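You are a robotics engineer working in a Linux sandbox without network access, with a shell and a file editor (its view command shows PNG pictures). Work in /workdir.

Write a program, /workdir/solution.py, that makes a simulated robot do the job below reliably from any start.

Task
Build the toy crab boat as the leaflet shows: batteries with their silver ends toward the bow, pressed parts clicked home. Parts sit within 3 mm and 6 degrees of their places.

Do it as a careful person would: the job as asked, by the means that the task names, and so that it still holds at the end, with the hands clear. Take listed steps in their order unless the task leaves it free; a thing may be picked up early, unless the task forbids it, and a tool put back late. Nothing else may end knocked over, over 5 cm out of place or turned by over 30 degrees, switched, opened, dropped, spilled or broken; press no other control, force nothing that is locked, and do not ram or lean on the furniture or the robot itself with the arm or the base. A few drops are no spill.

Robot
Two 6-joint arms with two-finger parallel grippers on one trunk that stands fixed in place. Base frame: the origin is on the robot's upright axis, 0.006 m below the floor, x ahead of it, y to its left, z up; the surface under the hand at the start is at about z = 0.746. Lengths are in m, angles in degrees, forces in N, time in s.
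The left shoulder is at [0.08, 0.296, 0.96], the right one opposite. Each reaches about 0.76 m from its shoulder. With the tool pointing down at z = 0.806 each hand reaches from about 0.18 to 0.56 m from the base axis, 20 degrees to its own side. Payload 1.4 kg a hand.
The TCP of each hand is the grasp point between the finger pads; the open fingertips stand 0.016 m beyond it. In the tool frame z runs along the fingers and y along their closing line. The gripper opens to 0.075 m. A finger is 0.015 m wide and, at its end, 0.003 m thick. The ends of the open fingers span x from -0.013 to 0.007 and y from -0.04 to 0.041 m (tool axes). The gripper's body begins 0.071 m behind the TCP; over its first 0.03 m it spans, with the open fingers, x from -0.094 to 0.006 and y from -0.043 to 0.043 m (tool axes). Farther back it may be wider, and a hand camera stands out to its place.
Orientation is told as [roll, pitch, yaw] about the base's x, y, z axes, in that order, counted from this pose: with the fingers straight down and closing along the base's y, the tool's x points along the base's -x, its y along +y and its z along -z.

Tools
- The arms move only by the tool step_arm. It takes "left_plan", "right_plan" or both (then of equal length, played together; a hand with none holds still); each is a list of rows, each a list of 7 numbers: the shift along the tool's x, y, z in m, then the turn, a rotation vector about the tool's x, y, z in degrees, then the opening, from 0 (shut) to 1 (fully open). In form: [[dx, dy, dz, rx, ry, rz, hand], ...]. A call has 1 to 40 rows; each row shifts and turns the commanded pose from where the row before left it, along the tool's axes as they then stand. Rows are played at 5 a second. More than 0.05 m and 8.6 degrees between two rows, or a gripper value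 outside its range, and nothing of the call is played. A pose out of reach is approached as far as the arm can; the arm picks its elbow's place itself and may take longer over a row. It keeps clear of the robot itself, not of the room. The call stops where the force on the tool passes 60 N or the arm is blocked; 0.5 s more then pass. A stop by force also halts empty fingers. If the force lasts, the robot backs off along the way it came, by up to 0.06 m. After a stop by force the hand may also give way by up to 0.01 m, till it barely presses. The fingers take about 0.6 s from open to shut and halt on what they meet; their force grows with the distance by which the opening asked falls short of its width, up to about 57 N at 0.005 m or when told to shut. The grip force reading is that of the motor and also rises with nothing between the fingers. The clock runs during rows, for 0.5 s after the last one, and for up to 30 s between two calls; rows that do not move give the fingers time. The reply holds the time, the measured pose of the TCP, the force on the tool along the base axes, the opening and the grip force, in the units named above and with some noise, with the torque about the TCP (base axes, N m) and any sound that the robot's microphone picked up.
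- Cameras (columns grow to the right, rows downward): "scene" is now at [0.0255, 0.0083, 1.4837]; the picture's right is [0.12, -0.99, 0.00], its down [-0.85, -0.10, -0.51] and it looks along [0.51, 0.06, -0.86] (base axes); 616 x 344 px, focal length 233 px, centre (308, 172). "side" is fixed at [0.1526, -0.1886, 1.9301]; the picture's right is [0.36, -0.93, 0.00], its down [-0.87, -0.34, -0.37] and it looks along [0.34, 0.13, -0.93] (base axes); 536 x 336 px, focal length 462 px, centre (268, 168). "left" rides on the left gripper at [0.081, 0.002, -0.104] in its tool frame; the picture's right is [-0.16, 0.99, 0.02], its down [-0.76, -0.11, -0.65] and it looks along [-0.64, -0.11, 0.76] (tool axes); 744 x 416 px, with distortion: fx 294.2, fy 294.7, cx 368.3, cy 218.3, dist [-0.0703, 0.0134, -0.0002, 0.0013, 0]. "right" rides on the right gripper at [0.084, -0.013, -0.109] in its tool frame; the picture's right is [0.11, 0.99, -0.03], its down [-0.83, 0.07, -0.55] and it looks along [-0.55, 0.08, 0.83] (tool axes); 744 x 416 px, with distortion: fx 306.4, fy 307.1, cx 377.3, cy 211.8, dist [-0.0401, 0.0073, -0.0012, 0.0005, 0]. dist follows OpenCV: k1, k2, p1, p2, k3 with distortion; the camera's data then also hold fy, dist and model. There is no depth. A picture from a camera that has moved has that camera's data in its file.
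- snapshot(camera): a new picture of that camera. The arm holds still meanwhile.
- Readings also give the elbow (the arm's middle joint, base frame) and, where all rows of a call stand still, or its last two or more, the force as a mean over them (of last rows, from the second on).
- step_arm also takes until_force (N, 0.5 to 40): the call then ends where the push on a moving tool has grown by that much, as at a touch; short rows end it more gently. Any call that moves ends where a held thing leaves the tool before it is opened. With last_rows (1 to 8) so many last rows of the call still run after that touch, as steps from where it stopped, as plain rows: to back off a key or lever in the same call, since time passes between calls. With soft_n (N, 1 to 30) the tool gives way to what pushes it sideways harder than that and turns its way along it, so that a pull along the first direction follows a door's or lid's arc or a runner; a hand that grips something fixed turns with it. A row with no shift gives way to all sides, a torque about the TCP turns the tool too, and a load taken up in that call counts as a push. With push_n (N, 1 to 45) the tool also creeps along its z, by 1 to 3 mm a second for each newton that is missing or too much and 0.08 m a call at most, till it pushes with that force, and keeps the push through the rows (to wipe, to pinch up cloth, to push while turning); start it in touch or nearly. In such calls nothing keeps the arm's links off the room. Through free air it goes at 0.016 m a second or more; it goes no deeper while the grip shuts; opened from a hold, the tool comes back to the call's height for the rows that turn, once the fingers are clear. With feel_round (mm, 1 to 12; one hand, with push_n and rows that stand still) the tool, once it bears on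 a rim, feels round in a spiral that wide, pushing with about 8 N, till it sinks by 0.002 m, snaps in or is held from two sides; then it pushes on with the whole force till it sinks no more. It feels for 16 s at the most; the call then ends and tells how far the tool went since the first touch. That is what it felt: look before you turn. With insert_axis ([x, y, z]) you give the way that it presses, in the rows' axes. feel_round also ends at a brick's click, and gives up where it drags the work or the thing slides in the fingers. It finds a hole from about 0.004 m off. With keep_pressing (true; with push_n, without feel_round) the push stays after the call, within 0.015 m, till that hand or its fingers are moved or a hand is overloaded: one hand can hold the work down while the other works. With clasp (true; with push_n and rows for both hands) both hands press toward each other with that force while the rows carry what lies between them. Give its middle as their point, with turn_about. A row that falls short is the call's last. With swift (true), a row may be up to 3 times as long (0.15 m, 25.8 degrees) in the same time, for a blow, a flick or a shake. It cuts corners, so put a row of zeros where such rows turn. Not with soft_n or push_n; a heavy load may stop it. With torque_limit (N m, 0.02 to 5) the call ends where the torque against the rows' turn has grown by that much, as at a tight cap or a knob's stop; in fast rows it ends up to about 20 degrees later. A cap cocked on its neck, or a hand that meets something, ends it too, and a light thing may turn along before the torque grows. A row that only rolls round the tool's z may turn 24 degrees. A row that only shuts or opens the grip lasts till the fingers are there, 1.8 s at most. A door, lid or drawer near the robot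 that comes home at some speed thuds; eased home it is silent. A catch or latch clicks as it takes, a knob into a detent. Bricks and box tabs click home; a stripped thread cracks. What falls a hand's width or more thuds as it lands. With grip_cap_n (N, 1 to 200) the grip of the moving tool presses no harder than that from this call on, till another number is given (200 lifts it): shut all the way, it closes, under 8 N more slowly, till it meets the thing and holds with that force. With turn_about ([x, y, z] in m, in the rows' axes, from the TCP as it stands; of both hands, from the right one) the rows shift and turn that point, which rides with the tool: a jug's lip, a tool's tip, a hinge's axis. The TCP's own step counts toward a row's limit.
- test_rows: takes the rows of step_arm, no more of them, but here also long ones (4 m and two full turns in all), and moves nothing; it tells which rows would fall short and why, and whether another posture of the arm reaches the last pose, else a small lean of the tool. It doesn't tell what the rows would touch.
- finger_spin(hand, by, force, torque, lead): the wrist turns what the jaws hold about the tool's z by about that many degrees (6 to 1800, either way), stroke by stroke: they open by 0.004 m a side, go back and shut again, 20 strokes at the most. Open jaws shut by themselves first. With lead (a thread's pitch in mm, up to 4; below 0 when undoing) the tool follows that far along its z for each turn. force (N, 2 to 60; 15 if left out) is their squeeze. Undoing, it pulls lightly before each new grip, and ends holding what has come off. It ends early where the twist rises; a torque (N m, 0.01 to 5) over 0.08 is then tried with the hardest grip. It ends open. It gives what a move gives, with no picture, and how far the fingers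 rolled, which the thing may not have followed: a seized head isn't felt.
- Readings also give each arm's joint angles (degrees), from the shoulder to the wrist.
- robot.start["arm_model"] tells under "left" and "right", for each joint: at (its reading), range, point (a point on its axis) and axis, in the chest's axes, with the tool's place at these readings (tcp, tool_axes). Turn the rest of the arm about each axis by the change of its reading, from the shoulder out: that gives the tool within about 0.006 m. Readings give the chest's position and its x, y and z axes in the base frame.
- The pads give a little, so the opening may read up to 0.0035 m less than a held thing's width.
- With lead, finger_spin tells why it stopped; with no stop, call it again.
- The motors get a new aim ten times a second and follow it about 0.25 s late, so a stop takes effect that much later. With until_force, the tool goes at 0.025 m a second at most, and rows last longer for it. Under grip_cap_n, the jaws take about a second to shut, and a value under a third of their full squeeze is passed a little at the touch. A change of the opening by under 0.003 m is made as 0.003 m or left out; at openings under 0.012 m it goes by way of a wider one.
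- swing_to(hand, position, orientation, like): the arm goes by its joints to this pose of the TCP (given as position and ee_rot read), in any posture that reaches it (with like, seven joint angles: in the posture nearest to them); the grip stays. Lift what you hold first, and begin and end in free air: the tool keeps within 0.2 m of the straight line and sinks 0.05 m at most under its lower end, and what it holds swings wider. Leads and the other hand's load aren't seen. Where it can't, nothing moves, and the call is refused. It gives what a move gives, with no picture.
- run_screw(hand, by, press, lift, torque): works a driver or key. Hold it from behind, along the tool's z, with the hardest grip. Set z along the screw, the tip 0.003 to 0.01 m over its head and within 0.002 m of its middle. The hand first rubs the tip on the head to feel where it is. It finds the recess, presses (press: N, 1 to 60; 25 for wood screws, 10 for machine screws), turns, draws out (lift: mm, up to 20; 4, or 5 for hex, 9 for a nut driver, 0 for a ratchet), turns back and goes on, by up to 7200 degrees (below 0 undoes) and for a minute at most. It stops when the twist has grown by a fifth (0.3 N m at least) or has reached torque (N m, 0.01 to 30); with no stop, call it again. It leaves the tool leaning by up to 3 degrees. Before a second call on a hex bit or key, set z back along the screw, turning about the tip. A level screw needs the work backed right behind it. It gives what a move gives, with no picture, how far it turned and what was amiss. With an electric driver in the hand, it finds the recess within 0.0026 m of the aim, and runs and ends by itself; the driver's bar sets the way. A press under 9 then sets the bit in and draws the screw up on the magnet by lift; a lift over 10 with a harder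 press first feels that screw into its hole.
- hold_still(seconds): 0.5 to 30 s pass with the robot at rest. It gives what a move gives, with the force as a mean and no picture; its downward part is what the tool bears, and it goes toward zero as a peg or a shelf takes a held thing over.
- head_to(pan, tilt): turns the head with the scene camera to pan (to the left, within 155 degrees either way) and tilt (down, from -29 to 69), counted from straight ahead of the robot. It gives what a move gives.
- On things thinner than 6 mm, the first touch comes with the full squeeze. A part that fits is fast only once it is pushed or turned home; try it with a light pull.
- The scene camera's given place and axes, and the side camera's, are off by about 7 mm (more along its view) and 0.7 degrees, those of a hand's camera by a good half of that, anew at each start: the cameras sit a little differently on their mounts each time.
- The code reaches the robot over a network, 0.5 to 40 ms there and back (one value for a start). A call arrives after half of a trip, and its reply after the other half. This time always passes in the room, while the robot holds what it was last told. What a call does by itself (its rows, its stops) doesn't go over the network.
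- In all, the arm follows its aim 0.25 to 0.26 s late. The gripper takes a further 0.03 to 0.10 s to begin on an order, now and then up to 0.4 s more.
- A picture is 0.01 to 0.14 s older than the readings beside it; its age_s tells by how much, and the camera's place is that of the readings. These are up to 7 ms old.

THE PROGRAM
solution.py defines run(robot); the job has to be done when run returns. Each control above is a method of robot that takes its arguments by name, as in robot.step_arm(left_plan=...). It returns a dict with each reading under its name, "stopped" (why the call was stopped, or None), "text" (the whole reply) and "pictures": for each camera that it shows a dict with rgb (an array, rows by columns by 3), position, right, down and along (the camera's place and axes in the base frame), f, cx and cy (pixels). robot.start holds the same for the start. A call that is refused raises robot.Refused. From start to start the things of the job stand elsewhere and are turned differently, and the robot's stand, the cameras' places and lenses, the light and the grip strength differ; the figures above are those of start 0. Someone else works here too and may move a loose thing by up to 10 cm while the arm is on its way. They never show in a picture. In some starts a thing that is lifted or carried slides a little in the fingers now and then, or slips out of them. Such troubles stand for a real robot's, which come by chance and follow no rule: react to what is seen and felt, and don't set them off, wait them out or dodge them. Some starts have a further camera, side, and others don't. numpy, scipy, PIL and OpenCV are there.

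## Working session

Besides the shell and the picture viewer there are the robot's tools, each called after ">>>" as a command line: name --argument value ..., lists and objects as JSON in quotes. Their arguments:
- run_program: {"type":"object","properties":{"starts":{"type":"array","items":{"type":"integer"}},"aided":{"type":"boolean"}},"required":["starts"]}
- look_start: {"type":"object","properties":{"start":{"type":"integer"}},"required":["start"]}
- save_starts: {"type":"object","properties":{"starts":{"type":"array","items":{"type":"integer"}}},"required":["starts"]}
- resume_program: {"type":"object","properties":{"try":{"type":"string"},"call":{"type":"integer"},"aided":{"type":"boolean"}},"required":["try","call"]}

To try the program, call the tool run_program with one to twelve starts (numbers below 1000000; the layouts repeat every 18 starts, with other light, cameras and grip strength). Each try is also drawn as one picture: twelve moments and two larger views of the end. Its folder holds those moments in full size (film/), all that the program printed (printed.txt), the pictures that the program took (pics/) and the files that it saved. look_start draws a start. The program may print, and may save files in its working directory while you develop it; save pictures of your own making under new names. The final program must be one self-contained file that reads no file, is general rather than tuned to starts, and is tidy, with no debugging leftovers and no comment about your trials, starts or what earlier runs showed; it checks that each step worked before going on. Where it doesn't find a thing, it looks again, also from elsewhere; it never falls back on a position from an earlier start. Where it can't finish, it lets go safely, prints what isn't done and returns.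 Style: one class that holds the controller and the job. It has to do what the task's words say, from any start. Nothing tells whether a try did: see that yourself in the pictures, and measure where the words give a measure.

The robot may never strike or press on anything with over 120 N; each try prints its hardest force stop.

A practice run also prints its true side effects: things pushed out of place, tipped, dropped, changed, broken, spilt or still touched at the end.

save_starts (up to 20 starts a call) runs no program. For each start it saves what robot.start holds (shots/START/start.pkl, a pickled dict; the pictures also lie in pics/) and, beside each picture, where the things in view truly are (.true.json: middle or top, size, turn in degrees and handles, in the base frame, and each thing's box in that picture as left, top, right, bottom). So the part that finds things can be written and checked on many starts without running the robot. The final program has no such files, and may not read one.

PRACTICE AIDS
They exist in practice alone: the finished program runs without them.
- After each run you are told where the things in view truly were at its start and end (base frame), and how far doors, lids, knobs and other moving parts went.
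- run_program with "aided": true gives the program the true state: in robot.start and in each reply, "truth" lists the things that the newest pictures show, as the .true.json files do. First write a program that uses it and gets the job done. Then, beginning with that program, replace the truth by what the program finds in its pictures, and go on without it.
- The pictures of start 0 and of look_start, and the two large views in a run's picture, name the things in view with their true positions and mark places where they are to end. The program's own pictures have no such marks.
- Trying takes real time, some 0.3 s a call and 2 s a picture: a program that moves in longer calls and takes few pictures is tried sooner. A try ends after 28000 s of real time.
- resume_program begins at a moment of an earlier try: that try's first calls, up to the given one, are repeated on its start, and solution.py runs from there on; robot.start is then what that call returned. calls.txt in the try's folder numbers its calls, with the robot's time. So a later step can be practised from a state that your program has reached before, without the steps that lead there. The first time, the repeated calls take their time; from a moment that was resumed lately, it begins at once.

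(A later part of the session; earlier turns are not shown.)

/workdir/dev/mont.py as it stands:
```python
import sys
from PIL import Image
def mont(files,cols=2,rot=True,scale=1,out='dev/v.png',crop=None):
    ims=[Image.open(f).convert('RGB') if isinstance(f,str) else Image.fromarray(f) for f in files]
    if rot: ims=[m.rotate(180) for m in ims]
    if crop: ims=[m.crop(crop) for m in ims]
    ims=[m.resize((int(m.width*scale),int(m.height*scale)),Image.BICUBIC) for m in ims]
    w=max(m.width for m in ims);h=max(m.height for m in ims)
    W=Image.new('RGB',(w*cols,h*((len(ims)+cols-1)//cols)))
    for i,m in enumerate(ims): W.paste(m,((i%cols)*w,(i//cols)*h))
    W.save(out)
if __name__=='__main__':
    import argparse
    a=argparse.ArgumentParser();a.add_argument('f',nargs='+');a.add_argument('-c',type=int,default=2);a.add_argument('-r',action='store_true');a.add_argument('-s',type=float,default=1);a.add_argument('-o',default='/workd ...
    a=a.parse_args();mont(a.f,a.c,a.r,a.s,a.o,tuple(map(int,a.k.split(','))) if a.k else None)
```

View /workdir/dev/v.png

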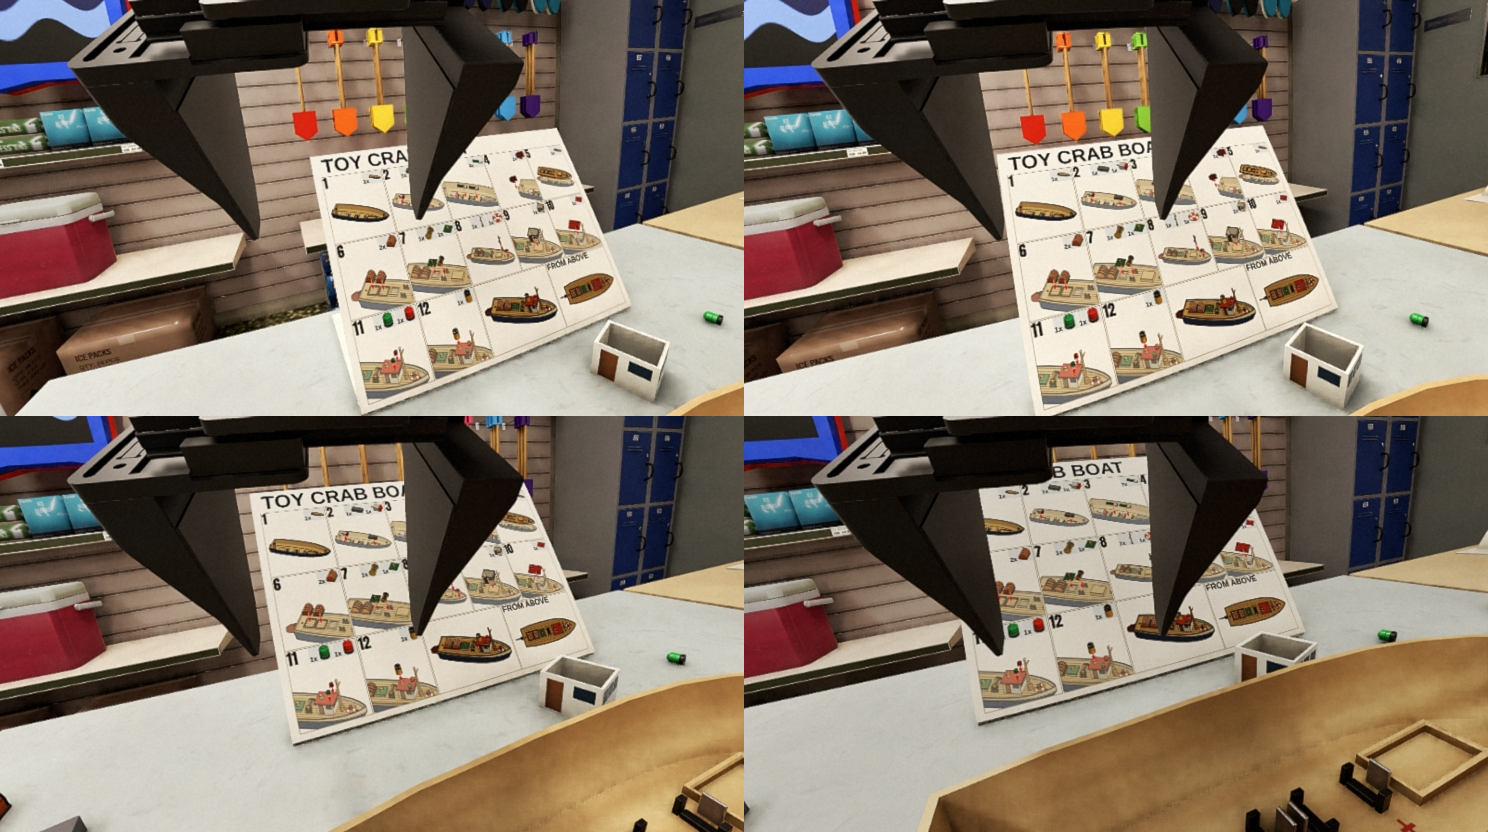

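```bash
cd /workdir; which gcc cc g++ clang tcc; python3 --version; python3 -c "import matplotlib" ; python3 -c "import numba"; python3 -c "import torch";  python3 -c "import sklearn"; lscpu | head -20 | grep -E "Model name|Flags" | cut -c1-200; python3 - <<'E'
import pickle,numpy as np
np.set_printoptions(precision=4,suppress=True,linewidth=200)
for s in (0,1,2,5):
  d=pickle.load(open(f'shots/{s}/start.pkl','rb'))
  print(s,d['chest position'],d['head pan, tilt'])
  for h in ('left','right'):
    m=d['arm_model'][h];P=np.array(m['point']);A=np.array(m['axis']);q=np.array(m['at']);T=np.array(m['tool_axes']);tcp=np.array(m['tcp'])
    from scipy.spatial.transform import Rotation as Rot
    # bring to reference: q=[0,0,0,90,90,90,0]
    ref=np.array([0,0,0,90,90,90,0.]);R=T.T.copy()
    for i in range(7):
        if i==2: continue
        Q=Rot.from_rotvec(A[i]/np.linalg.norm(A[i])*np.radians(ref[i]-q[i])).as_matrix()
        for j in range(i+1,7):
            P[j]=P[i]+Q@(P[j]-P[i]);A[j]=Q@A[j]
        tcp=P[i]+Q@(tcp-P[i]);R=Q@R;T=Q@T
    print(h,P.ravel(),tcp)
    if s==0: print(A.ravel(),R.ravel(),T.ravel())
    c=d['pictures'][h];Rt=Rot.from_euler('xyz',d[h+'_ee_rot'],degrees=True).as_matrix()@np.diag([-1,1,-1.])
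    print('  cam',Rt.T@(c['position']-d[h+'_position']),Rt.T@c['right'],Rt.T@c['along'],c['f'],c['cx'],c['cy'],c['dist'])
E
```

```text
Python 3.13.15
0 [0.0, 0.0002, 0.96] [6.6, 59.0]
left [ 0.06    0.3    -0.0409  0.08    0.2999  0.      0.08    0.2999  0.      0.08    0.2999  0.264   0.325   0.3     0.324   0.3645  0.3     0.25    0.325   0.3001  0.2147] [0.281  0.3    0.0838]
[ 0.      0.     -1.     -0.      1.      0.      0.      0.      0.     -0.      1.     -0.     -0.      1.     -0.      1.      0.      0.     -0.      0.0001  1.    ] [-1.      0.      0.      0.      1.     -0.0001 -0.     -0.0001 -1.    ] [-1.      0.     -0.0078  0.      1.     -0.0001  0.0078 -0.0001 -1.    ]
  cam [ 0.0817  0.0025 -0.1037] [-0.1554  0.9878  0.0177] [-0.6344 -0.1136  0.7645] 294.2 368.3 218.3 [-0.0703  0.0134 -0.0002  0.0013  0.    ]
right [ 0.06   -0.3    -0.0409  0.08   -0.3     0.      0.08   -0.3     0.      0.08   -0.3     0.264   0.325  -0.2999  0.324   0.3645 -0.3     0.25    0.325  -0.3     0.2147] [ 0.281  -0.3     0.0836]
[ 0.      0.      1.     -0.0001  1.      0.      0.      0.      0.     -0.0001  1.      0.     -0.0001  1.      0.     -1.     -0.0001 -0.     -0.     -0.0001 -1.    ] [-1.     -0.0001 -0.     -0.0001  1.     -0.0001  0.     -0.     -1.    ] [-0.9998 -0.0002  0.0155 -0.0001  1.     -0.0001 -0.0155 -0.0001 -0.9999]
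  cam [ 0.0836 -0.0121 -0.1088] [ 0.1059  0.994  -0.0259] [-0.5432  0.0796  0.8358] 306.4 377.3 211.8 [-0.0401  0.0073 -0.0012  0.0005  0.    ]
1 [0.0001, 0.0001, 0.9599] [0.3, 57.9]
left [ 0.06    0.3    -0.0409  0.08    0.3     0.      0.08    0.3     0.      0.08    0.3     0.264   0.325   0.3     0.324   0.3645  0.3     0.25    0.325   0.3     0.2147] [0.281  0.3    0.0837]
  cam [ 0.0767  0.0092 -0.1032] [-0.2043  0.9787 -0.0193] [-0.5931 -0.1082  0.7979] 320.8 385.1 207.8 [-0.0637  0.0114  0.001   0.001   0.    ]
right [ 0.06   -0.3    -0.0409  0.0799 -0.3     0.      0.0799 -0.3     0.      0.08   -0.3     0.264   0.325  -0.3     0.324   0.3645 -0.3     0.25    0.325  -0.3     0.2147] [ 0.281  -0.3     0.0837]
  cam [ 0.0839 -0.0072 -0.1039] [ 0.0039  0.9988 -0.0475] [-0.557   0.0416  0.8295] 276.2 361.9 215.4 [-0.0305  0.0171 -0.0013 -0.0005  0.    ]
2 [-0.0, 0.0, 0.9599] [10.7, 59.1]
left [ 0.06    0.3    -0.0409  0.08    0.3    -0.      0.08    0.3    -0.      0.08    0.3     0.264   0.325   0.2999  0.324   0.3645  0.3     0.25    0.325   0.3     0.2147] [0.281  0.3    0.0838]
  cam [ 0.0852  0.0075 -0.1078] [-0.1486  0.9881 -0.0394] [-0.6742 -0.072   0.735 ] 270.5 358.6 212.8 [-0.0496  0.0183 -0.0003  0.0013  0.    ]
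right [ 0.06   -0.3    -0.0409  0.08   -0.3     0.      0.08   -0.3     0.      0.08   -0.3     0.264   0.325  -0.2999  0.324   0.3645 -0.3     0.25    0.325  -0.3     0.2147] [ 0.281  -0.3     0.0837]
  cam [ 0.0801 -0.0083 -0.1066] [0.196  0.9805 0.0132] [-0.607   0.1108  0.7869] 295.9 375.6 212.4 [-0.091   0.023  -0.0001 -0.001   0.    ]
5 [-0.0001, -0.0, 0.9601] [0.5, 58.7]
left [ 0.06    0.3    -0.0409  0.08    0.3     0.      0.08    0.3     0.      0.08    0.3     0.264   0.3251  0.3     0.324   0.3645  0.3001  0.25    0.325   0.3     0.2147] [0.281  0.3    0.0836]
  cam [ 0.08    0.0026 -0.1043] [-0.1474  0.989  -0.0144] [-0.5843 -0.0752  0.8081] 290.4 376.9 201.7 [-0.0659  0.0118 -0.0011  0.0009  0.    ]
right [ 0.06   -0.3    -0.0409  0.08   -0.3     0.      0.08   -0.3     0.      0.08   -0.2999  0.264   0.325  -0.3     0.3241  0.3645 -0.3     0.25    0.325  -0.3     0.2147] [ 0.281  -0.3     0.0837]
  cam [ 0.0836 -0.0068 -0.1048] [ 0.1388  0.9901 -0.0212] [-0.6665  0.1093  0.7374] 315.1 371.3 207.7 [-0.0634  0.002  -0.0006  0.0007  0.    ]which: no gcc in (/usr/local/sbin:/usr/local/bin:/usr/sbin:/usr/bin:/sbin:/bin)
which: no cc in (/usr/local/sbin:/usr/local/bin:/usr/sbin:/usr/bin:/sbin:/bin)
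which: no g++ in (/usr/local/sbin:/usr/local/bin:/usr/sbin:/usr/bin:/sbin:/bin)
which: no clang in (/usr/local/sbin:/usr/local/bin:/usr/sbin:/usr/bin:/sbin:/bin)
which: no tcc in (/usr/local/sbin:/usr/local/bin:/usr/sbin:/usr/bin:/sbin:/bin)
Traceback (most recent call last):
  File "<string>", line 1, in <module>
    import matplotlib
ModuleNotFoundError: No module named 'matplotlib'
Traceback (most recent call last):
  File "<string>", line 1, in <module>
    import numba
ModuleNotFoundError: No module named 'numba'
Traceback (most recent call last):
  File "<string>", line 1, in <module>
    import torch
ModuleNotFoundError: No module named 'torch'
Traceback (most recent call last):
  File "<string>", line 1, in <module>
    import sklearn
ModuleNotFoundError: No module named 'sklearn'
bash: lscpu: command not found
```

```bash
cd /workdir; cat > dev/kin0.py <<'E'
import numpy as np, pickle, time, os, cv2
from scipy.spatial.transform import Rotation as Rot
np.set_printoptions(precision=4,suppress=True,linewidth=200)
DOWN = np.diag([-1.0, 1.0, -1.0])
def rpy(r, p, y): return Rot.from_euler('xyz', [r, p, y], degrees=True).as_matrix() @ DOWN
SG={'left':1,'right':-1}
def ik(h,p,R):
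    """canonical joints (deg): yaw,q2,q3,q4,roll5,spin6 ; margin"""
    p=np.asarray(p,float);R=np.asarray(R)
    z=R[...,:,2];x=R[...,:,0]
    W=p-0.1663*z-0.044*x-np.array([0.06,0.3*SG[h],0.96])
    a=np.arctan2(W[...,1],W[...,0]);c,s=np.cos(a),np.sin(a)
    r=np.hypot(W[...,0],W[...,1])
    zr=z[...,0]*c+z[...,1]*s; zn=-z[...,0]*s+z[...,1]*c
    ph=np.arctan2(-zr,-z[...,2]); q5=np.arcsin(np.clip(zn,-1,1))
    r4=r+0.074*np.sin(ph)-0.02; z4=W[...,2]+0.074*np.cos(ph)
    D=np.hypot(r4,z4);L1=0.264;L2=np.hypot(.245,.06)
    e=np.arccos(np.clip((D*D-L1*L1-L2*L2)/(2*L1*L2),-1,1))
    q2=np.arctan2(r4,z4)-np.arctan2(L2*np.sin(e),L1+L2*np.cos(e))
    q3=e+np.arctan2(.06,.245)
    q4=ph-q2-q3+np.pi
    ax=np.stack([np.cos(ph)*c,np.cos(ph)*s,-np.sin(ph)],-1)
    ay=np.cross(-z,ax)
    q6=np.arctan2(-(x*ay).sum(-1),-(x*ax).sum(-1))
    q=np.degrees(np.stack([a,q2,q3,q4,q5,q6],-1))
    ok=(D<L1+L2-0.006)&(abs(q[...,3])<85)&(abs(q[...,4])<80)&(abs(q[...,5])<114)&(q[...,1]<114)&(q[...,1]>-60)&(q[...,2]<165)
    return q,ok
def rx(a):c,s=np.cos(a),np.sin(a);return np.array([[1,0,0],[0,c,-s],[0,s,c]])
def ry(a):c,s=np.cos(a),np.sin(a);return np.array([[c,0,s],[0,1,0],[-s,0,c]])
def rz(a):c,s=np.cos(a),np.sin(a);return np.array([[c,-s,0],[s,c,0],[0,0,1]])
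def fk(h,q):
    q=np.radians(q);p=np.array([0.06,0.3*SG[h],0.96]);R=rz(q[0]);p=p+R@[.02,0,0]
    R=R@ry(q[1]);p=p+R@[0,0,.264];R=R@ry(q[2]-np.pi/2);p=p+R@[.245,0,.06];R=R@ry(q[3]-np.pi/2);p=p+R@[0,0,-.074]
    R=R@rx(q[4])@rz(q[5]);p=p+R@[-.044,0,-.1663]
    return p,R@DOWN
def canon(h,j):
    s=SG[h];return np.array([-s*j[0],j[1],j[3],j[4],s*(j[5]-90),s*j[6]])
def ray(c,uv):
    K=np.array([[c['f'],0,c['cx']],[0,c.get('fy',c['f']),c['cy']],[0,0,1]])
    n=cv2.undistortPoints(np.array(uv,float).reshape(-1,1,2),K,np.array(c.get('dist',np.zeros(5)),float)).reshape(-1,2)
    return n[:,:1]*c['right']+n[:,1:]*c['down']+np.array(c['along'])
def onz(c,uv,z):
    d=ray(c,uv);return c['position']+d*((z-c['position'][2])/d[:,2:])
class X:
    def __init__(s, robot):
        s.r = robot; s.last = robot.start
        s.cmd = {h: s.pose(h) for h in SG}
        s.log = [];s.cam={};s.g={h:1.0 for h in SG};s.verbose=False
        for h in SG:
            c=robot.start['pictures'][h];p,R=s.pose(h)
            s.cam[h]=(R.T@(c['position']-p),R.T@np.stack([c['right'],c['down'],c['along']],1))
    def pose(s, h):
        return np.array(s.last[h + '_position']), rpy(*s.last[h + '_ee_rot'])
    def play(s,h,poses,g=None,hold=0,**kw):
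        if g is not None: s.g[h]=g
        g=s.g[h]
        p0,R0=s.cmd[h];rows=[]
        for p,R in poses:
            rows.append([*map(float,R0.T@(p-p0)),*map(float,np.degrees(Rot.from_matrix(R0.T@R).as_rotvec())),g]);p0,R0=p,R
        rows += [[0, 0, 0, 0, 0, 0, g]] * hold
        t = time.time()
        for i in range(0,len(rows),40):
            s.last = s.r.step_arm(**{h + '_plan': rows[i:i+40]}, **kw)
            for l in s.last['text'].split('\n'):
                if not l.startswith(('t:','left_','right_','chest','head pan')) and 'joints allow' not in l: print('  !',l)
        s.cmd[h] = (p, R)
        q, Q = s.pose(h)
        if s.verbose: print(h, 'n', len(rows), 'cmd', p.round(4), 'err', ((q - p) * 1000).round(1), np.degrees(Rot.from_matrix(Q @ R.T).as_rotvec()).round(1), 'dq',(canon(h,s.last[h+'_joint angles'])-ik(h,p,R)[0]).round(2),'F', s.last[h + '_contact_force'], s.last['stopped'], 't', s.last['t'], 'real %.1f' % (time.time() - t))
    def move(s, h, p, R, g=None, step=0.04, hold=0, **kw):
        p0, R0 = s.cmd[h]; p = np.array(p, float)
        rv = Rot.from_matrix(R0.T @ R).as_rotvec()
        n = max(1, int(np.ceil(np.linalg.norm(p - p0) / step)), int(np.ceil(np.degrees(np.linalg.norm(rv)) / 8)))
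        s.play(h,[(p0+(p-p0)*i/n,R0 @ Rot.from_rotvec(rv * i / n).as_matrix()) for i in range(1,n+1)],g,hold,**kw)
    def jmove(s,h,p,R,g=None,hold=2,**kw):
        q0=ik(h,*s.cmd[h])[0];q1,ok=ik(h,p,R)
        assert ok,(p,q1)
        for n in range(1,100):
            P=[fk(h,q0+(q1-q0)*i/n) for i in range(n+1)]
            if all(np.linalg.norm(a[0]-b[0])<.045 and Rot.from_matrix(a[1].T@b[1]).magnitude()<np.radians(8) for a,b in zip(P,P[1:])): break
        s.play(h,P[1:],g,hold,**kw)
    def snap(s, c, tag=''):
        r = s.r.snapshot(camera=c)
        s.log.append(dict(cam=c,tag=tag,pic=r['pictures'][c],truth=r.get('truth'),read={k: v for k, v in s.last.items() if k not in('pictures','truth')},cmd=dict(s.cmd)))
        return r
    def save(s):
        pickle.dump(s.log, open('log.pkl', 'wb'))
    def views(s,h,T,dists,clear,n=200000,seed=0,box=(-.6,.6,-.5,-.05)):
        """reachable tool poses that see T; clear(points)->bool"""
        rng=np.random.default_rng(seed);pc,Rc=s.cam[h]
        R=Rot.random(n,random_state=seed).as_matrix()
        d=np.stack([rng.uniform(box[0],box[1],n),rng.uniform(box[2],box[3],n),np.ones(n)],1);d/=np.linalg.norm(d,axis=1)[:,None]
        dist=rng.uniform(*dists,n)
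        v=np.einsum('nij,nj->ni',R,d@Rc.T)
        p=T-v*dist[:,None]-R@pc
        q,ok=ik(h,p,R)
        pts=np.array([[0,.045,.016],[0,-.045,.016],[-.095,.05,-.07],[-.095,-.05,-.07],[.11,.03,-.09],[.11,-.03,-.09],[-.044,0,-.2]])
        W=p[:,None]+np.einsum('nij,kj->nki',R,pts)
        ok&=clear(W).all(1)&(abs(q[:,4])<60)
        return p[ok],R[ok],v[ok],dist[ok],q[ok]
E
python3 - <<'E'
import sys;sys.path.insert(0,'dev')
from kin0 import *
d=pickle.load(open('shots/0/start.pkl','rb'))
for h in SG:
    q=canon(h,d[h+'_joint angles']);print(q,fk(h,q)[0],d[h+'_position'],ik(h,*fk(h,q)))
print(onz(d['pictures']['scene'],[[279,113],[388,113]],.746))
print(onz(d['pictures']['side'],[[211,94],[356,123],[198,136],[195,170],[335,188]],.746))
for s in range(18):
    d=pickle.load(open(f'shots/{s}/start.pkl','rb'))
    c=d['pictures'].get('side')
    if c is None: print(s,'noside');continue
    # top-down warp
E
cat > dev/ortho.py <<'E'
import sys;sys.path.insert(0,'/workdir/dev')
from kin0 import *
from mont import mont
def proj(c,P):
    K=np.array([[c['f'],0,c['cx']],[0,c.get('fy',c['f']),c['cy']],[0,0,1]])
    Q=(P-c['position'])@np.stack([c['right'],c['down'],c['along']],1)
    return cv2.projectPoints(Q.reshape(-1,3),np.zeros(3),np.zeros(3),K,np.array(c.get('dist',np.zeros(5)),float))[0].reshape(P.shape[:-1]+(2,))
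def ortho(c,z=.746,res=.003):
    x,y=np.meshgrid(np.arange(1.0,.1,-res),np.arange(.75,-.85,-res),indexing='ij')
    uv=proj(c,np.stack([x,y,0*x+z],-1)).astype(np.float32)
    im=cv2.remap(c['rgb'],uv[...,0],uv[...,1],cv2.INTER_CUBIC)
    for sg in (1,-1):
        for r in (.49,.72): cv2.circle(im,(int((.75-.3*sg)/res),int((1-.06)/res)),int(r/res),(255,0,255),1)
    return im
if __name__=='__main__':
    ims=[]
    for s in map(int,sys.argv[1:]):
        d=pickle.load(open(f'/workdir/shots/{s}/start.pkl','rb'))
        im=ortho(d['pictures'].get('side',d['pictures']['scene']));cv2.putText(im,str(s),(5,25),0,.9,(255,255,0),2);ims.append(im)
    mont(ims,3,False)
E
python3 dev/ortho.py 9 10 11 12 13 14 15 16 17
```

```text
[-11.6   7.2  93.9  78.7   0.1  11.6] [0.3157 0.2388 0.9932] [0.3159, 0.2386, 0.9932] (array([-11.6,   7.2,  93.9,  78.7,   0.1,  11.6]), np.True_)
[ 41.5  12.2  80.5  87.3   0.7 -41. ] [ 0.2568 -0.0846  1.0265] [0.2572, -0.0842, 1.0263] (array([ 41.5,  12.2,  80.5,  87.3,   0.7, -41. ]), np.False_)
[[ 0.7483  0.2192  0.746 ]
 [ 0.803  -0.252   0.746 ]]
[[ 0.7434  0.2231  0.746 ]
 [ 0.8078 -0.2028  0.746 ]
 [ 0.605   0.2018  0.746 ]
 [ 0.5079  0.1664  0.746 ]
 [ 0.5987 -0.2088  0.746 ]]
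```

View /workdir/dev/v.png

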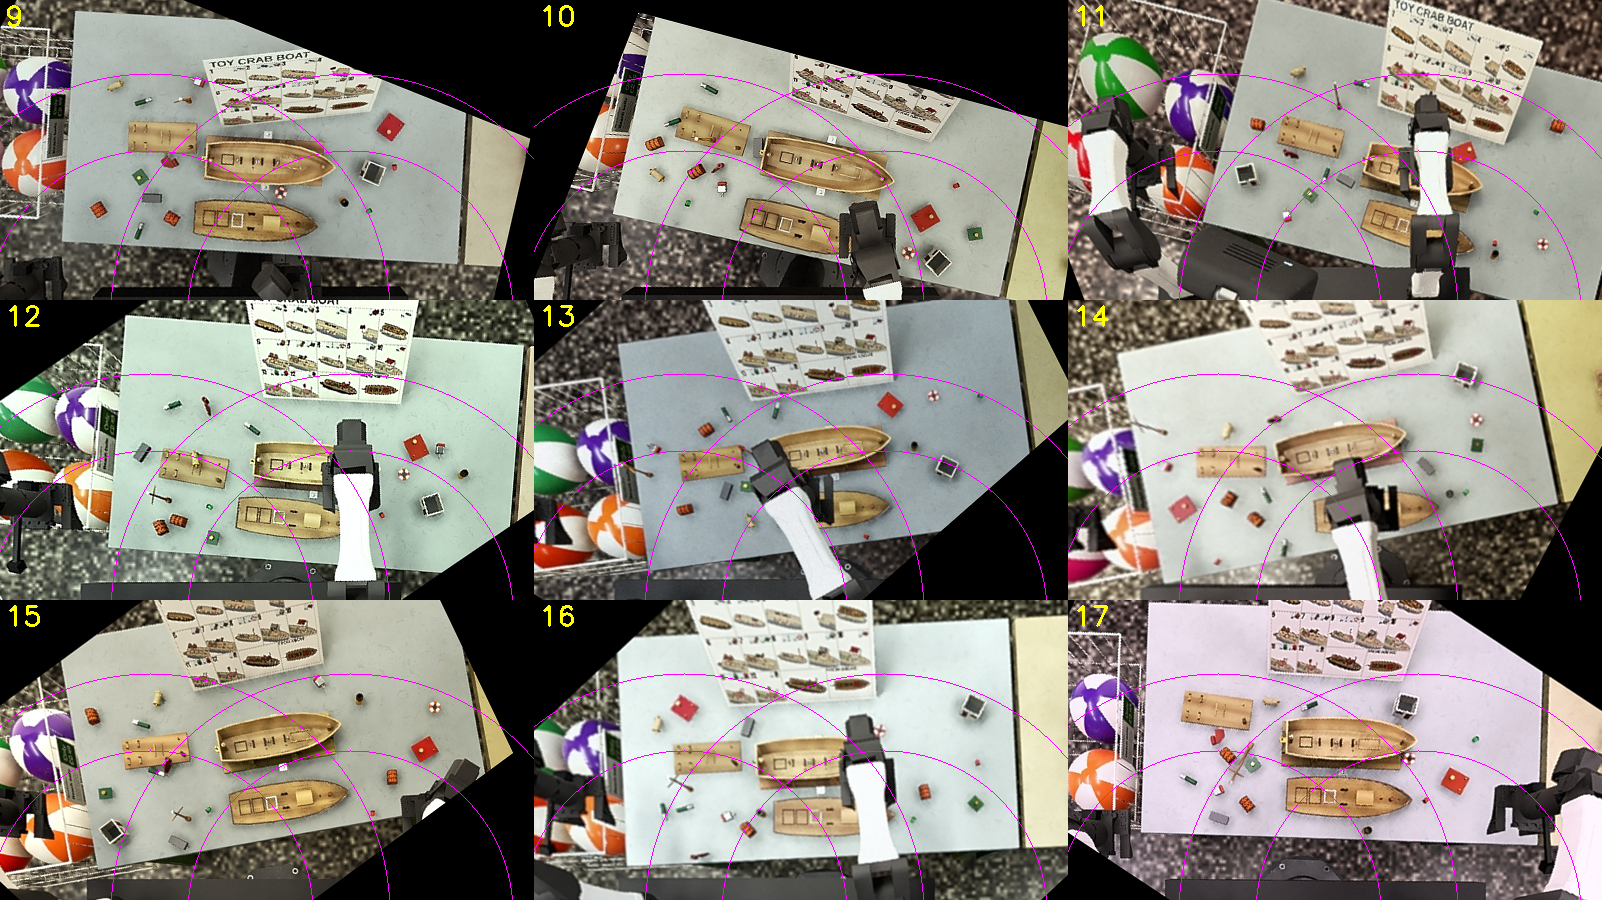

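```bash
cd /workdir; cat > solution.py <<'E'
import sys;sys.path.insert(0,'/workdir/dev')
from kin0 import *
def run(robot):
    x = X(robot)
    for h in SG: x.jmove(h,np.array([0.28,0.42*SG[h],1.0]),rpy(0,-15,20*SG[h]))
    x.snap('scene');x.snap('side')
    A=np.array([.62,.09,.746]);B=np.array([.665,-.37,.746]);u=(B-A)/np.linalg.norm(B-A);n=np.cross([0,0,1],u)
    up=n*np.sin(.4)+np.array([0,0,np.cos(.4)]);N=np.cross(u,up)
    N*=-np.sign(N[0])
    clear=lambda W:(W[...,2]>.87)&(((W-A)@N>.03)|(W[...,2]>1.08))
    for h,us in (('left',(.06,.15)),('right',(.15,.24,.33,.41))):
        for a in us:
            for b in (.22,.14,.05):
                T=A+a*u+b*up
                p,R,v,d,q=x.views(h,T,(.08,.3),clear,n=100000)
                i=np.argmin(d/np.maximum(-v@N,.01)+.0005*abs(q[:,5]))
                x.jmove(h,p[i],R[i]);x.snap(h)
                print(h,a,b,d[i].round(3),q[i].round())
        x.jmove(h,np.array([0.28,0.42*SG[h],1.0]),rpy(0,-15,20*SG[h]))
    x.save()
E
```

```text
(no output)
```

>>> run_program --starts '[9]' --aided true

```text
start 9: the program ran to its end; ended at 60 s after 42 calls; force stops 0; side effects: none; picture: runs/004_start9/film.png
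truly, at the start (base frame, m): ballast bar middle [0.412, 0.297, 0.756], turned 87.0 degrees; toy creel middle [0.351, 0.238, 0.761], turned 150.0 degrees; toy creel middle [0.378, 0.457, 0.761], turned -57.0 degrees; fish hatch middle [0.476, 0.332, 0.758], turned 126.0 degrees; winch drum middle [0.75, 0.405, 0.759], turned -154.0 degrees; wheelhouse middle [0.49, -0.36, 0.769], turned -23.0 degrees; smoke stack middle [0.402, -0.277, 0.766], turned -1.0 degrees; boat mast middle [0.704, 0.185, 0.816], turned 18.0 degrees; life ring middle [0.427, -0.09, 0.753], turned 8.0 degrees; boat rudder middle [0.519, 0.245, 0.753], turned -58.0 degrees; battery middle [0.703, 0.322, 0.755], turned -73.0 degrees; battery middle [0.315, 0.335, 0.755], turned -21.0 degrees; boat motor middle [0.763, 0.16, 0.757], turned -111.0 degrees; boat deck middle [0.342, -0.014, 0.76], turned -94.0 degrees; cabin roof middle [0.624, -0.42, 0.76], turned -37.0 degrees; red side light middle [0.502, -0.432, 0.754], turned -86.0 degrees
truly, at the end (base frame, m): ballast bar middle [0.412, 0.297, 0.756], turned 87.0 degrees; toy creel middle [0.351, 0.238, 0.761], turned 150.0 degrees; toy creel middle [0.378, 0.457, 0.761], turned -57.0 degrees; fish hatch middle [0.476, 0.332, 0.758], turned 126.0 degrees; winch drum middle [0.75, 0.405, 0.759], turned -154.0 degrees; wheelhouse middle [0.49, -0.36, 0.769], turned -23.0 degrees; smoke stack middle [0.402, -0.277, 0.766], turned -1.0 degrees; boat mast middle [0.704, 0.185, 0.816], turned 18.0 degrees; life ring middle [0.427, -0.09, 0.753], turned 8.0 degrees; boat rudder middle [0.519, 0.245, 0.753], turned -58.0 degrees; battery middle [0.703, 0.322, 0.755], turned -73.0 degrees; battery middle [0.315, 0.335, 0.755], turned -21.0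 degrees; boat motor middle [0.763, 0.16, 0.757], turned -111.0 degrees; boat deck middle [0.342, -0.014, 0.76], turned -94.0 degrees; cabin roof middle [0.624, -0.42, 0.76], turned -37.0 degrees; red side light middle [0.502, -0.432, 0.754], turned -86.0 degrees
left 0.06 0.22 0.161 [-33.  54.  53.   1.  40. -10.]
left 0.06 0.14 0.172 [-27.  49.  65.  11. -10.  -4.]
left 0.06 0.05 0.211 [-25.  57.  44.  47.  28.  26.]
left 0.15 0.22 0.161 [-33.  51.  66. -22.  23.   2.]
left 0.15 0.14 0.182 [-36.  64.  37.  25.  27.  44.]
left 0.15 0.05 0.244 [-37.  56.  49.  35.  20.  58.]
right 0.15 0.22 0.146 [24. 46. 64.  0. 14. 23.]
right 0.15 0.14 0.169 [21. 49. 61. 13. 20.  3.]
right 0.15 0.05 0.2 [ 22.  45.  74.   8.  -5. -46.]
right 0.24 0.22 0.146 [14. 40. 73. -2. 23. 27.]
right 0.24 0.14 0.174 [11. 54. 48. 31. 35.  3.]
right 0.24 0.05 0.2 [ 12.  41.  81.   5.   3. -40.]
right 0.33 0.22 0.155 [  7.  37.  83. -19.  -5.  -9.]
right 0.33 0.14 0.177 [ 3. 42. 74.  9. 27.  1.]
right 0.33 0.05 0.205 [ 12.  57.  47.  43. -39. -15.]
right 0.41 0.22 0.155 [ -2.  38.  82. -19.   4.  -7.]
right 0.41 0.14 0.177 [-6. 45. 68. 14. 34.  7.]
right 0.41 0.05 0.205 [  3.  54.  54.  35. -34.  -6.]
```

```bash
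cd /workdir; python3 - <<'E'
import sys;sys.path.insert(0,'dev')
from ortho import *
L=pickle.load(open('runs/004_start9/log.pkl','rb'))[2:]
A=np.array([.62,.09,.746]);B=np.array([.665,-.37,.746]);u=(B-A)/np.linalg.norm(B-A);n=np.cross([0,0,1],u)
up=n*np.sin(.4)+np.array([0,0,np.cos(.4)])
b,a=np.meshgrid(np.arange(.36,-.05,-.0007),np.arange(-.05,.5,.0007),indexing='ij')
P=A+a[...,None]*u+b[...,None]*up
mont([L[i]['pic']['rgb'] for i in (0,6,9,12,7,13)],2)
E
```

```text
(no output)
```

View /workdir/dev/v.png

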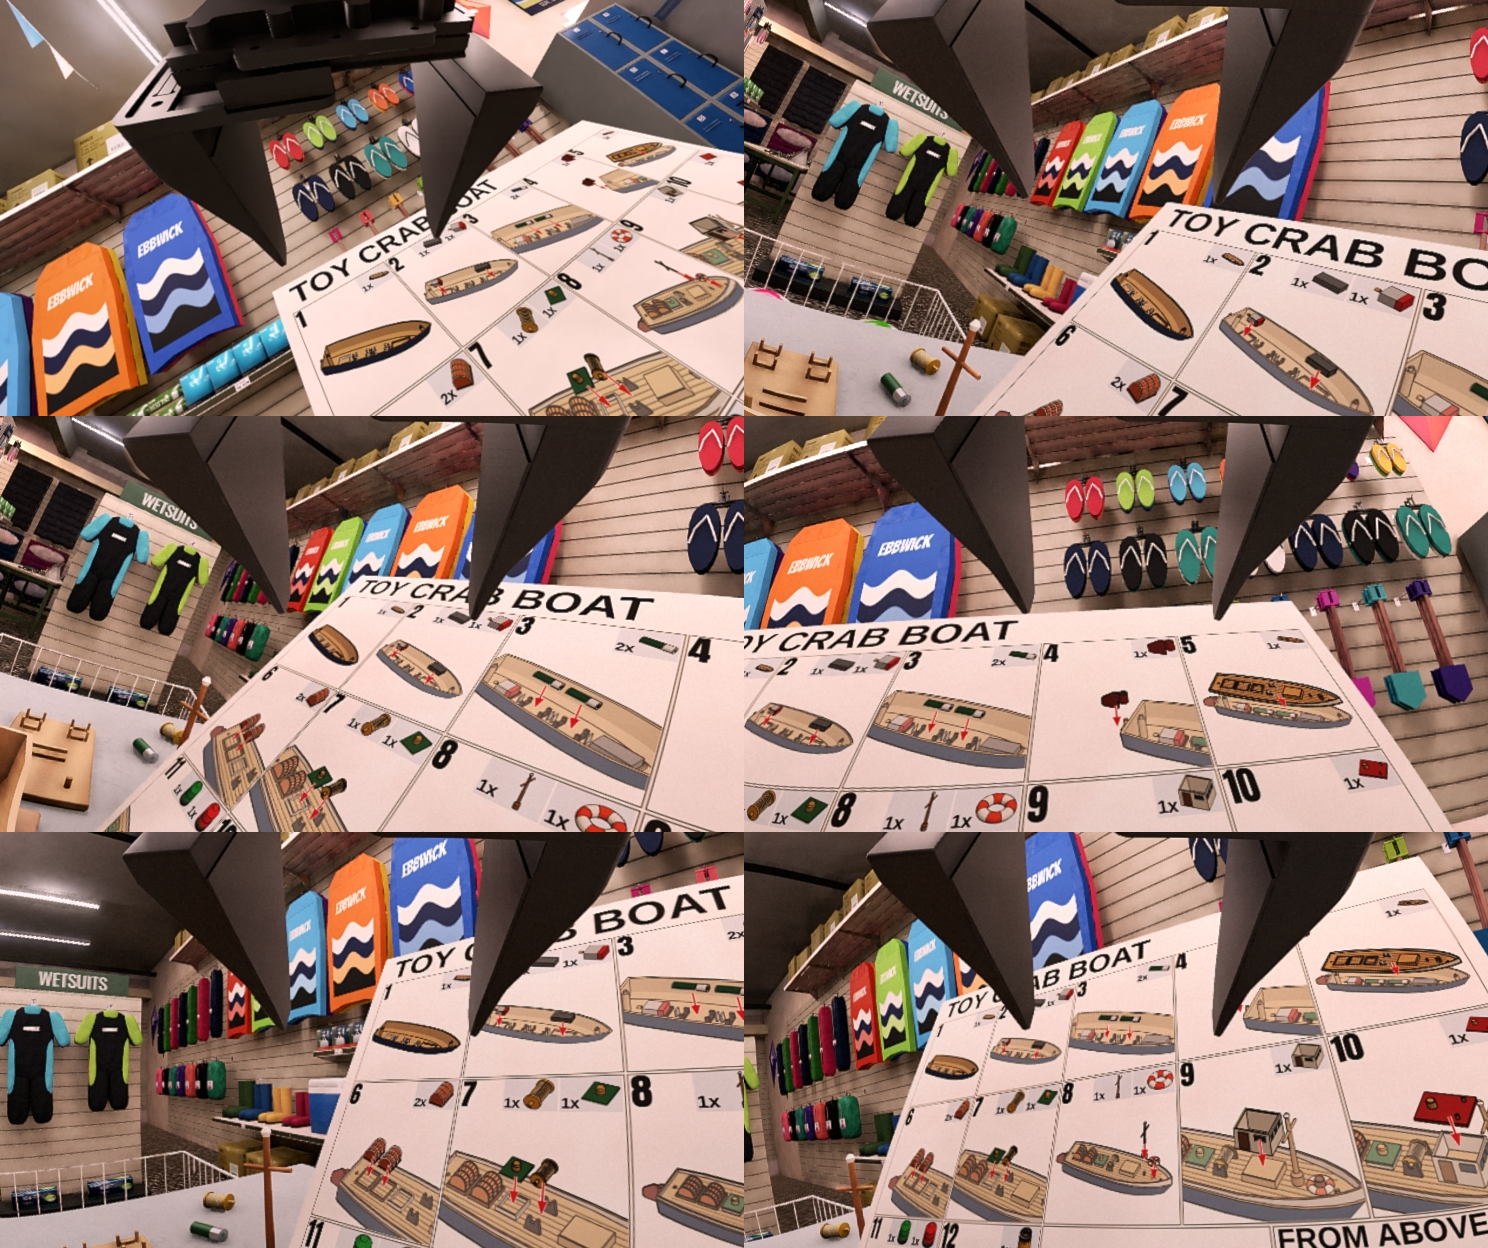

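```bash
cd /workdir; cat > dev/leaf.py <<'E'
import sys;sys.path.insert(0,'dev')
from ortho import *
L=pickle.load(open('runs/004_start9/log.pkl','rb'))[2:]
def und(c):
    K=np.array([[c['f'],0,c['cx']],[0,c['fy'],c['cy']],[0,0,1]]);K2=K.copy();K2[:2]*=2
    m=cv2.initUndistortRectifyMap(K,c['dist'],None,K2,(1488,832),cv2.CV_32FC1)
    return cv2.remap(c['rgb'],*m,cv2.INTER_CUBIC)[::-1,::-1].copy()
I=[und(l['pic']) for l in L]
sift=cv2.SIFT_create(4000)
# reference: picture 13, grid corners
W,H=2800,1900
src=np.float32([[917-744,1101-832],[1329-744,1035-832],[1367-744,1224-832],[863-744,1219-832]])*2
dst=np.float32([[100,720],[2100,720],[2100,1240],[100,1240]])
H0=cv2.getPerspectiveTransform(src,dst)
def weight(im,Hm):
    g=im.max(2);m=(cv2.morphologyEx((g<75).astype(np.uint8),cv2.MORPH_OPEN,np.ones((25,25))))
    m[:3]=1;m[-3:]=1;m[:,:3]=1;m[:,-3:]=1
    w=np.clip((cv2.distanceTransform(1-m,cv2.DIST_L2,3)-40)/30,0,1)
    y,x=np.mgrid[:832,:1488];q=Hm[2,0]*x+Hm[2,1]*y+Hm[2,2]
    J=abs(np.linalg.det(Hm)/q**3)
    return cv2.warpPerspective((w/J**4*(q*q[600,744]>0)).astype(np.float32),Hm,(W,H))
acc=cv2.warpPerspective(I[13],H0,(W,H)).astype(np.float32);ws=weight(I[13],H0)*1e-3;acc*=ws[...,None]
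done=set()
for it in range(3):
  ref=(acc/(ws[...,None]+1e-20)).astype(np.uint8);kr,dr=sift.detectAndCompute(cv2.resize(ref,None,fx=.5,fy=.5,interpolation=cv2.INTER_AREA),None)
  for i,im in enumerate(I):
    if i in done: continue
    k,d=sift.detectAndCompute(im,None)
    ms=[a for a,b in cv2.BFMatcher().knnMatch(d,dr,k=2) if a.distance<.75*b.distance]
    if len(ms)<20: continue
    Hm,inl=cv2.findHomography(np.float32([k[m.queryIdx].pt for m in ms]),np.float32([kr[m.trainIdx].pt for m in ms])*2+.5,cv2.RANSAC,3)
    if inl.sum()<70: continue
    done.add(i);w=weight(im,Hm);acc+=w[...,None]*cv2.warpPerspective(im,Hm,(W,H),flags=cv2.INTER_CUBIC);ws+=w
print(done)
ref=(acc/(ws[...,None]+1e-20)).astype(np.uint8)
from PIL import Image
Image.fromarray(ref).save('dev/leaflet.png')
Image.fromarray(ref[180:1260,580:2100]).save('dev/v.png')
Image.fromarray(np.vstack([np.hstack([ref[1240:1780,100:1100],ref[720:1260,2100:2600]]),np.hstack([ref[1240:1780,1100:2600]])])).save('dev/v2.png')
E
python3 dev/leaf.py
```

```text
{0, 1, 2, 4, 5, 7, 8, 10, 11, 12, 13, 14, 16, 17}
```

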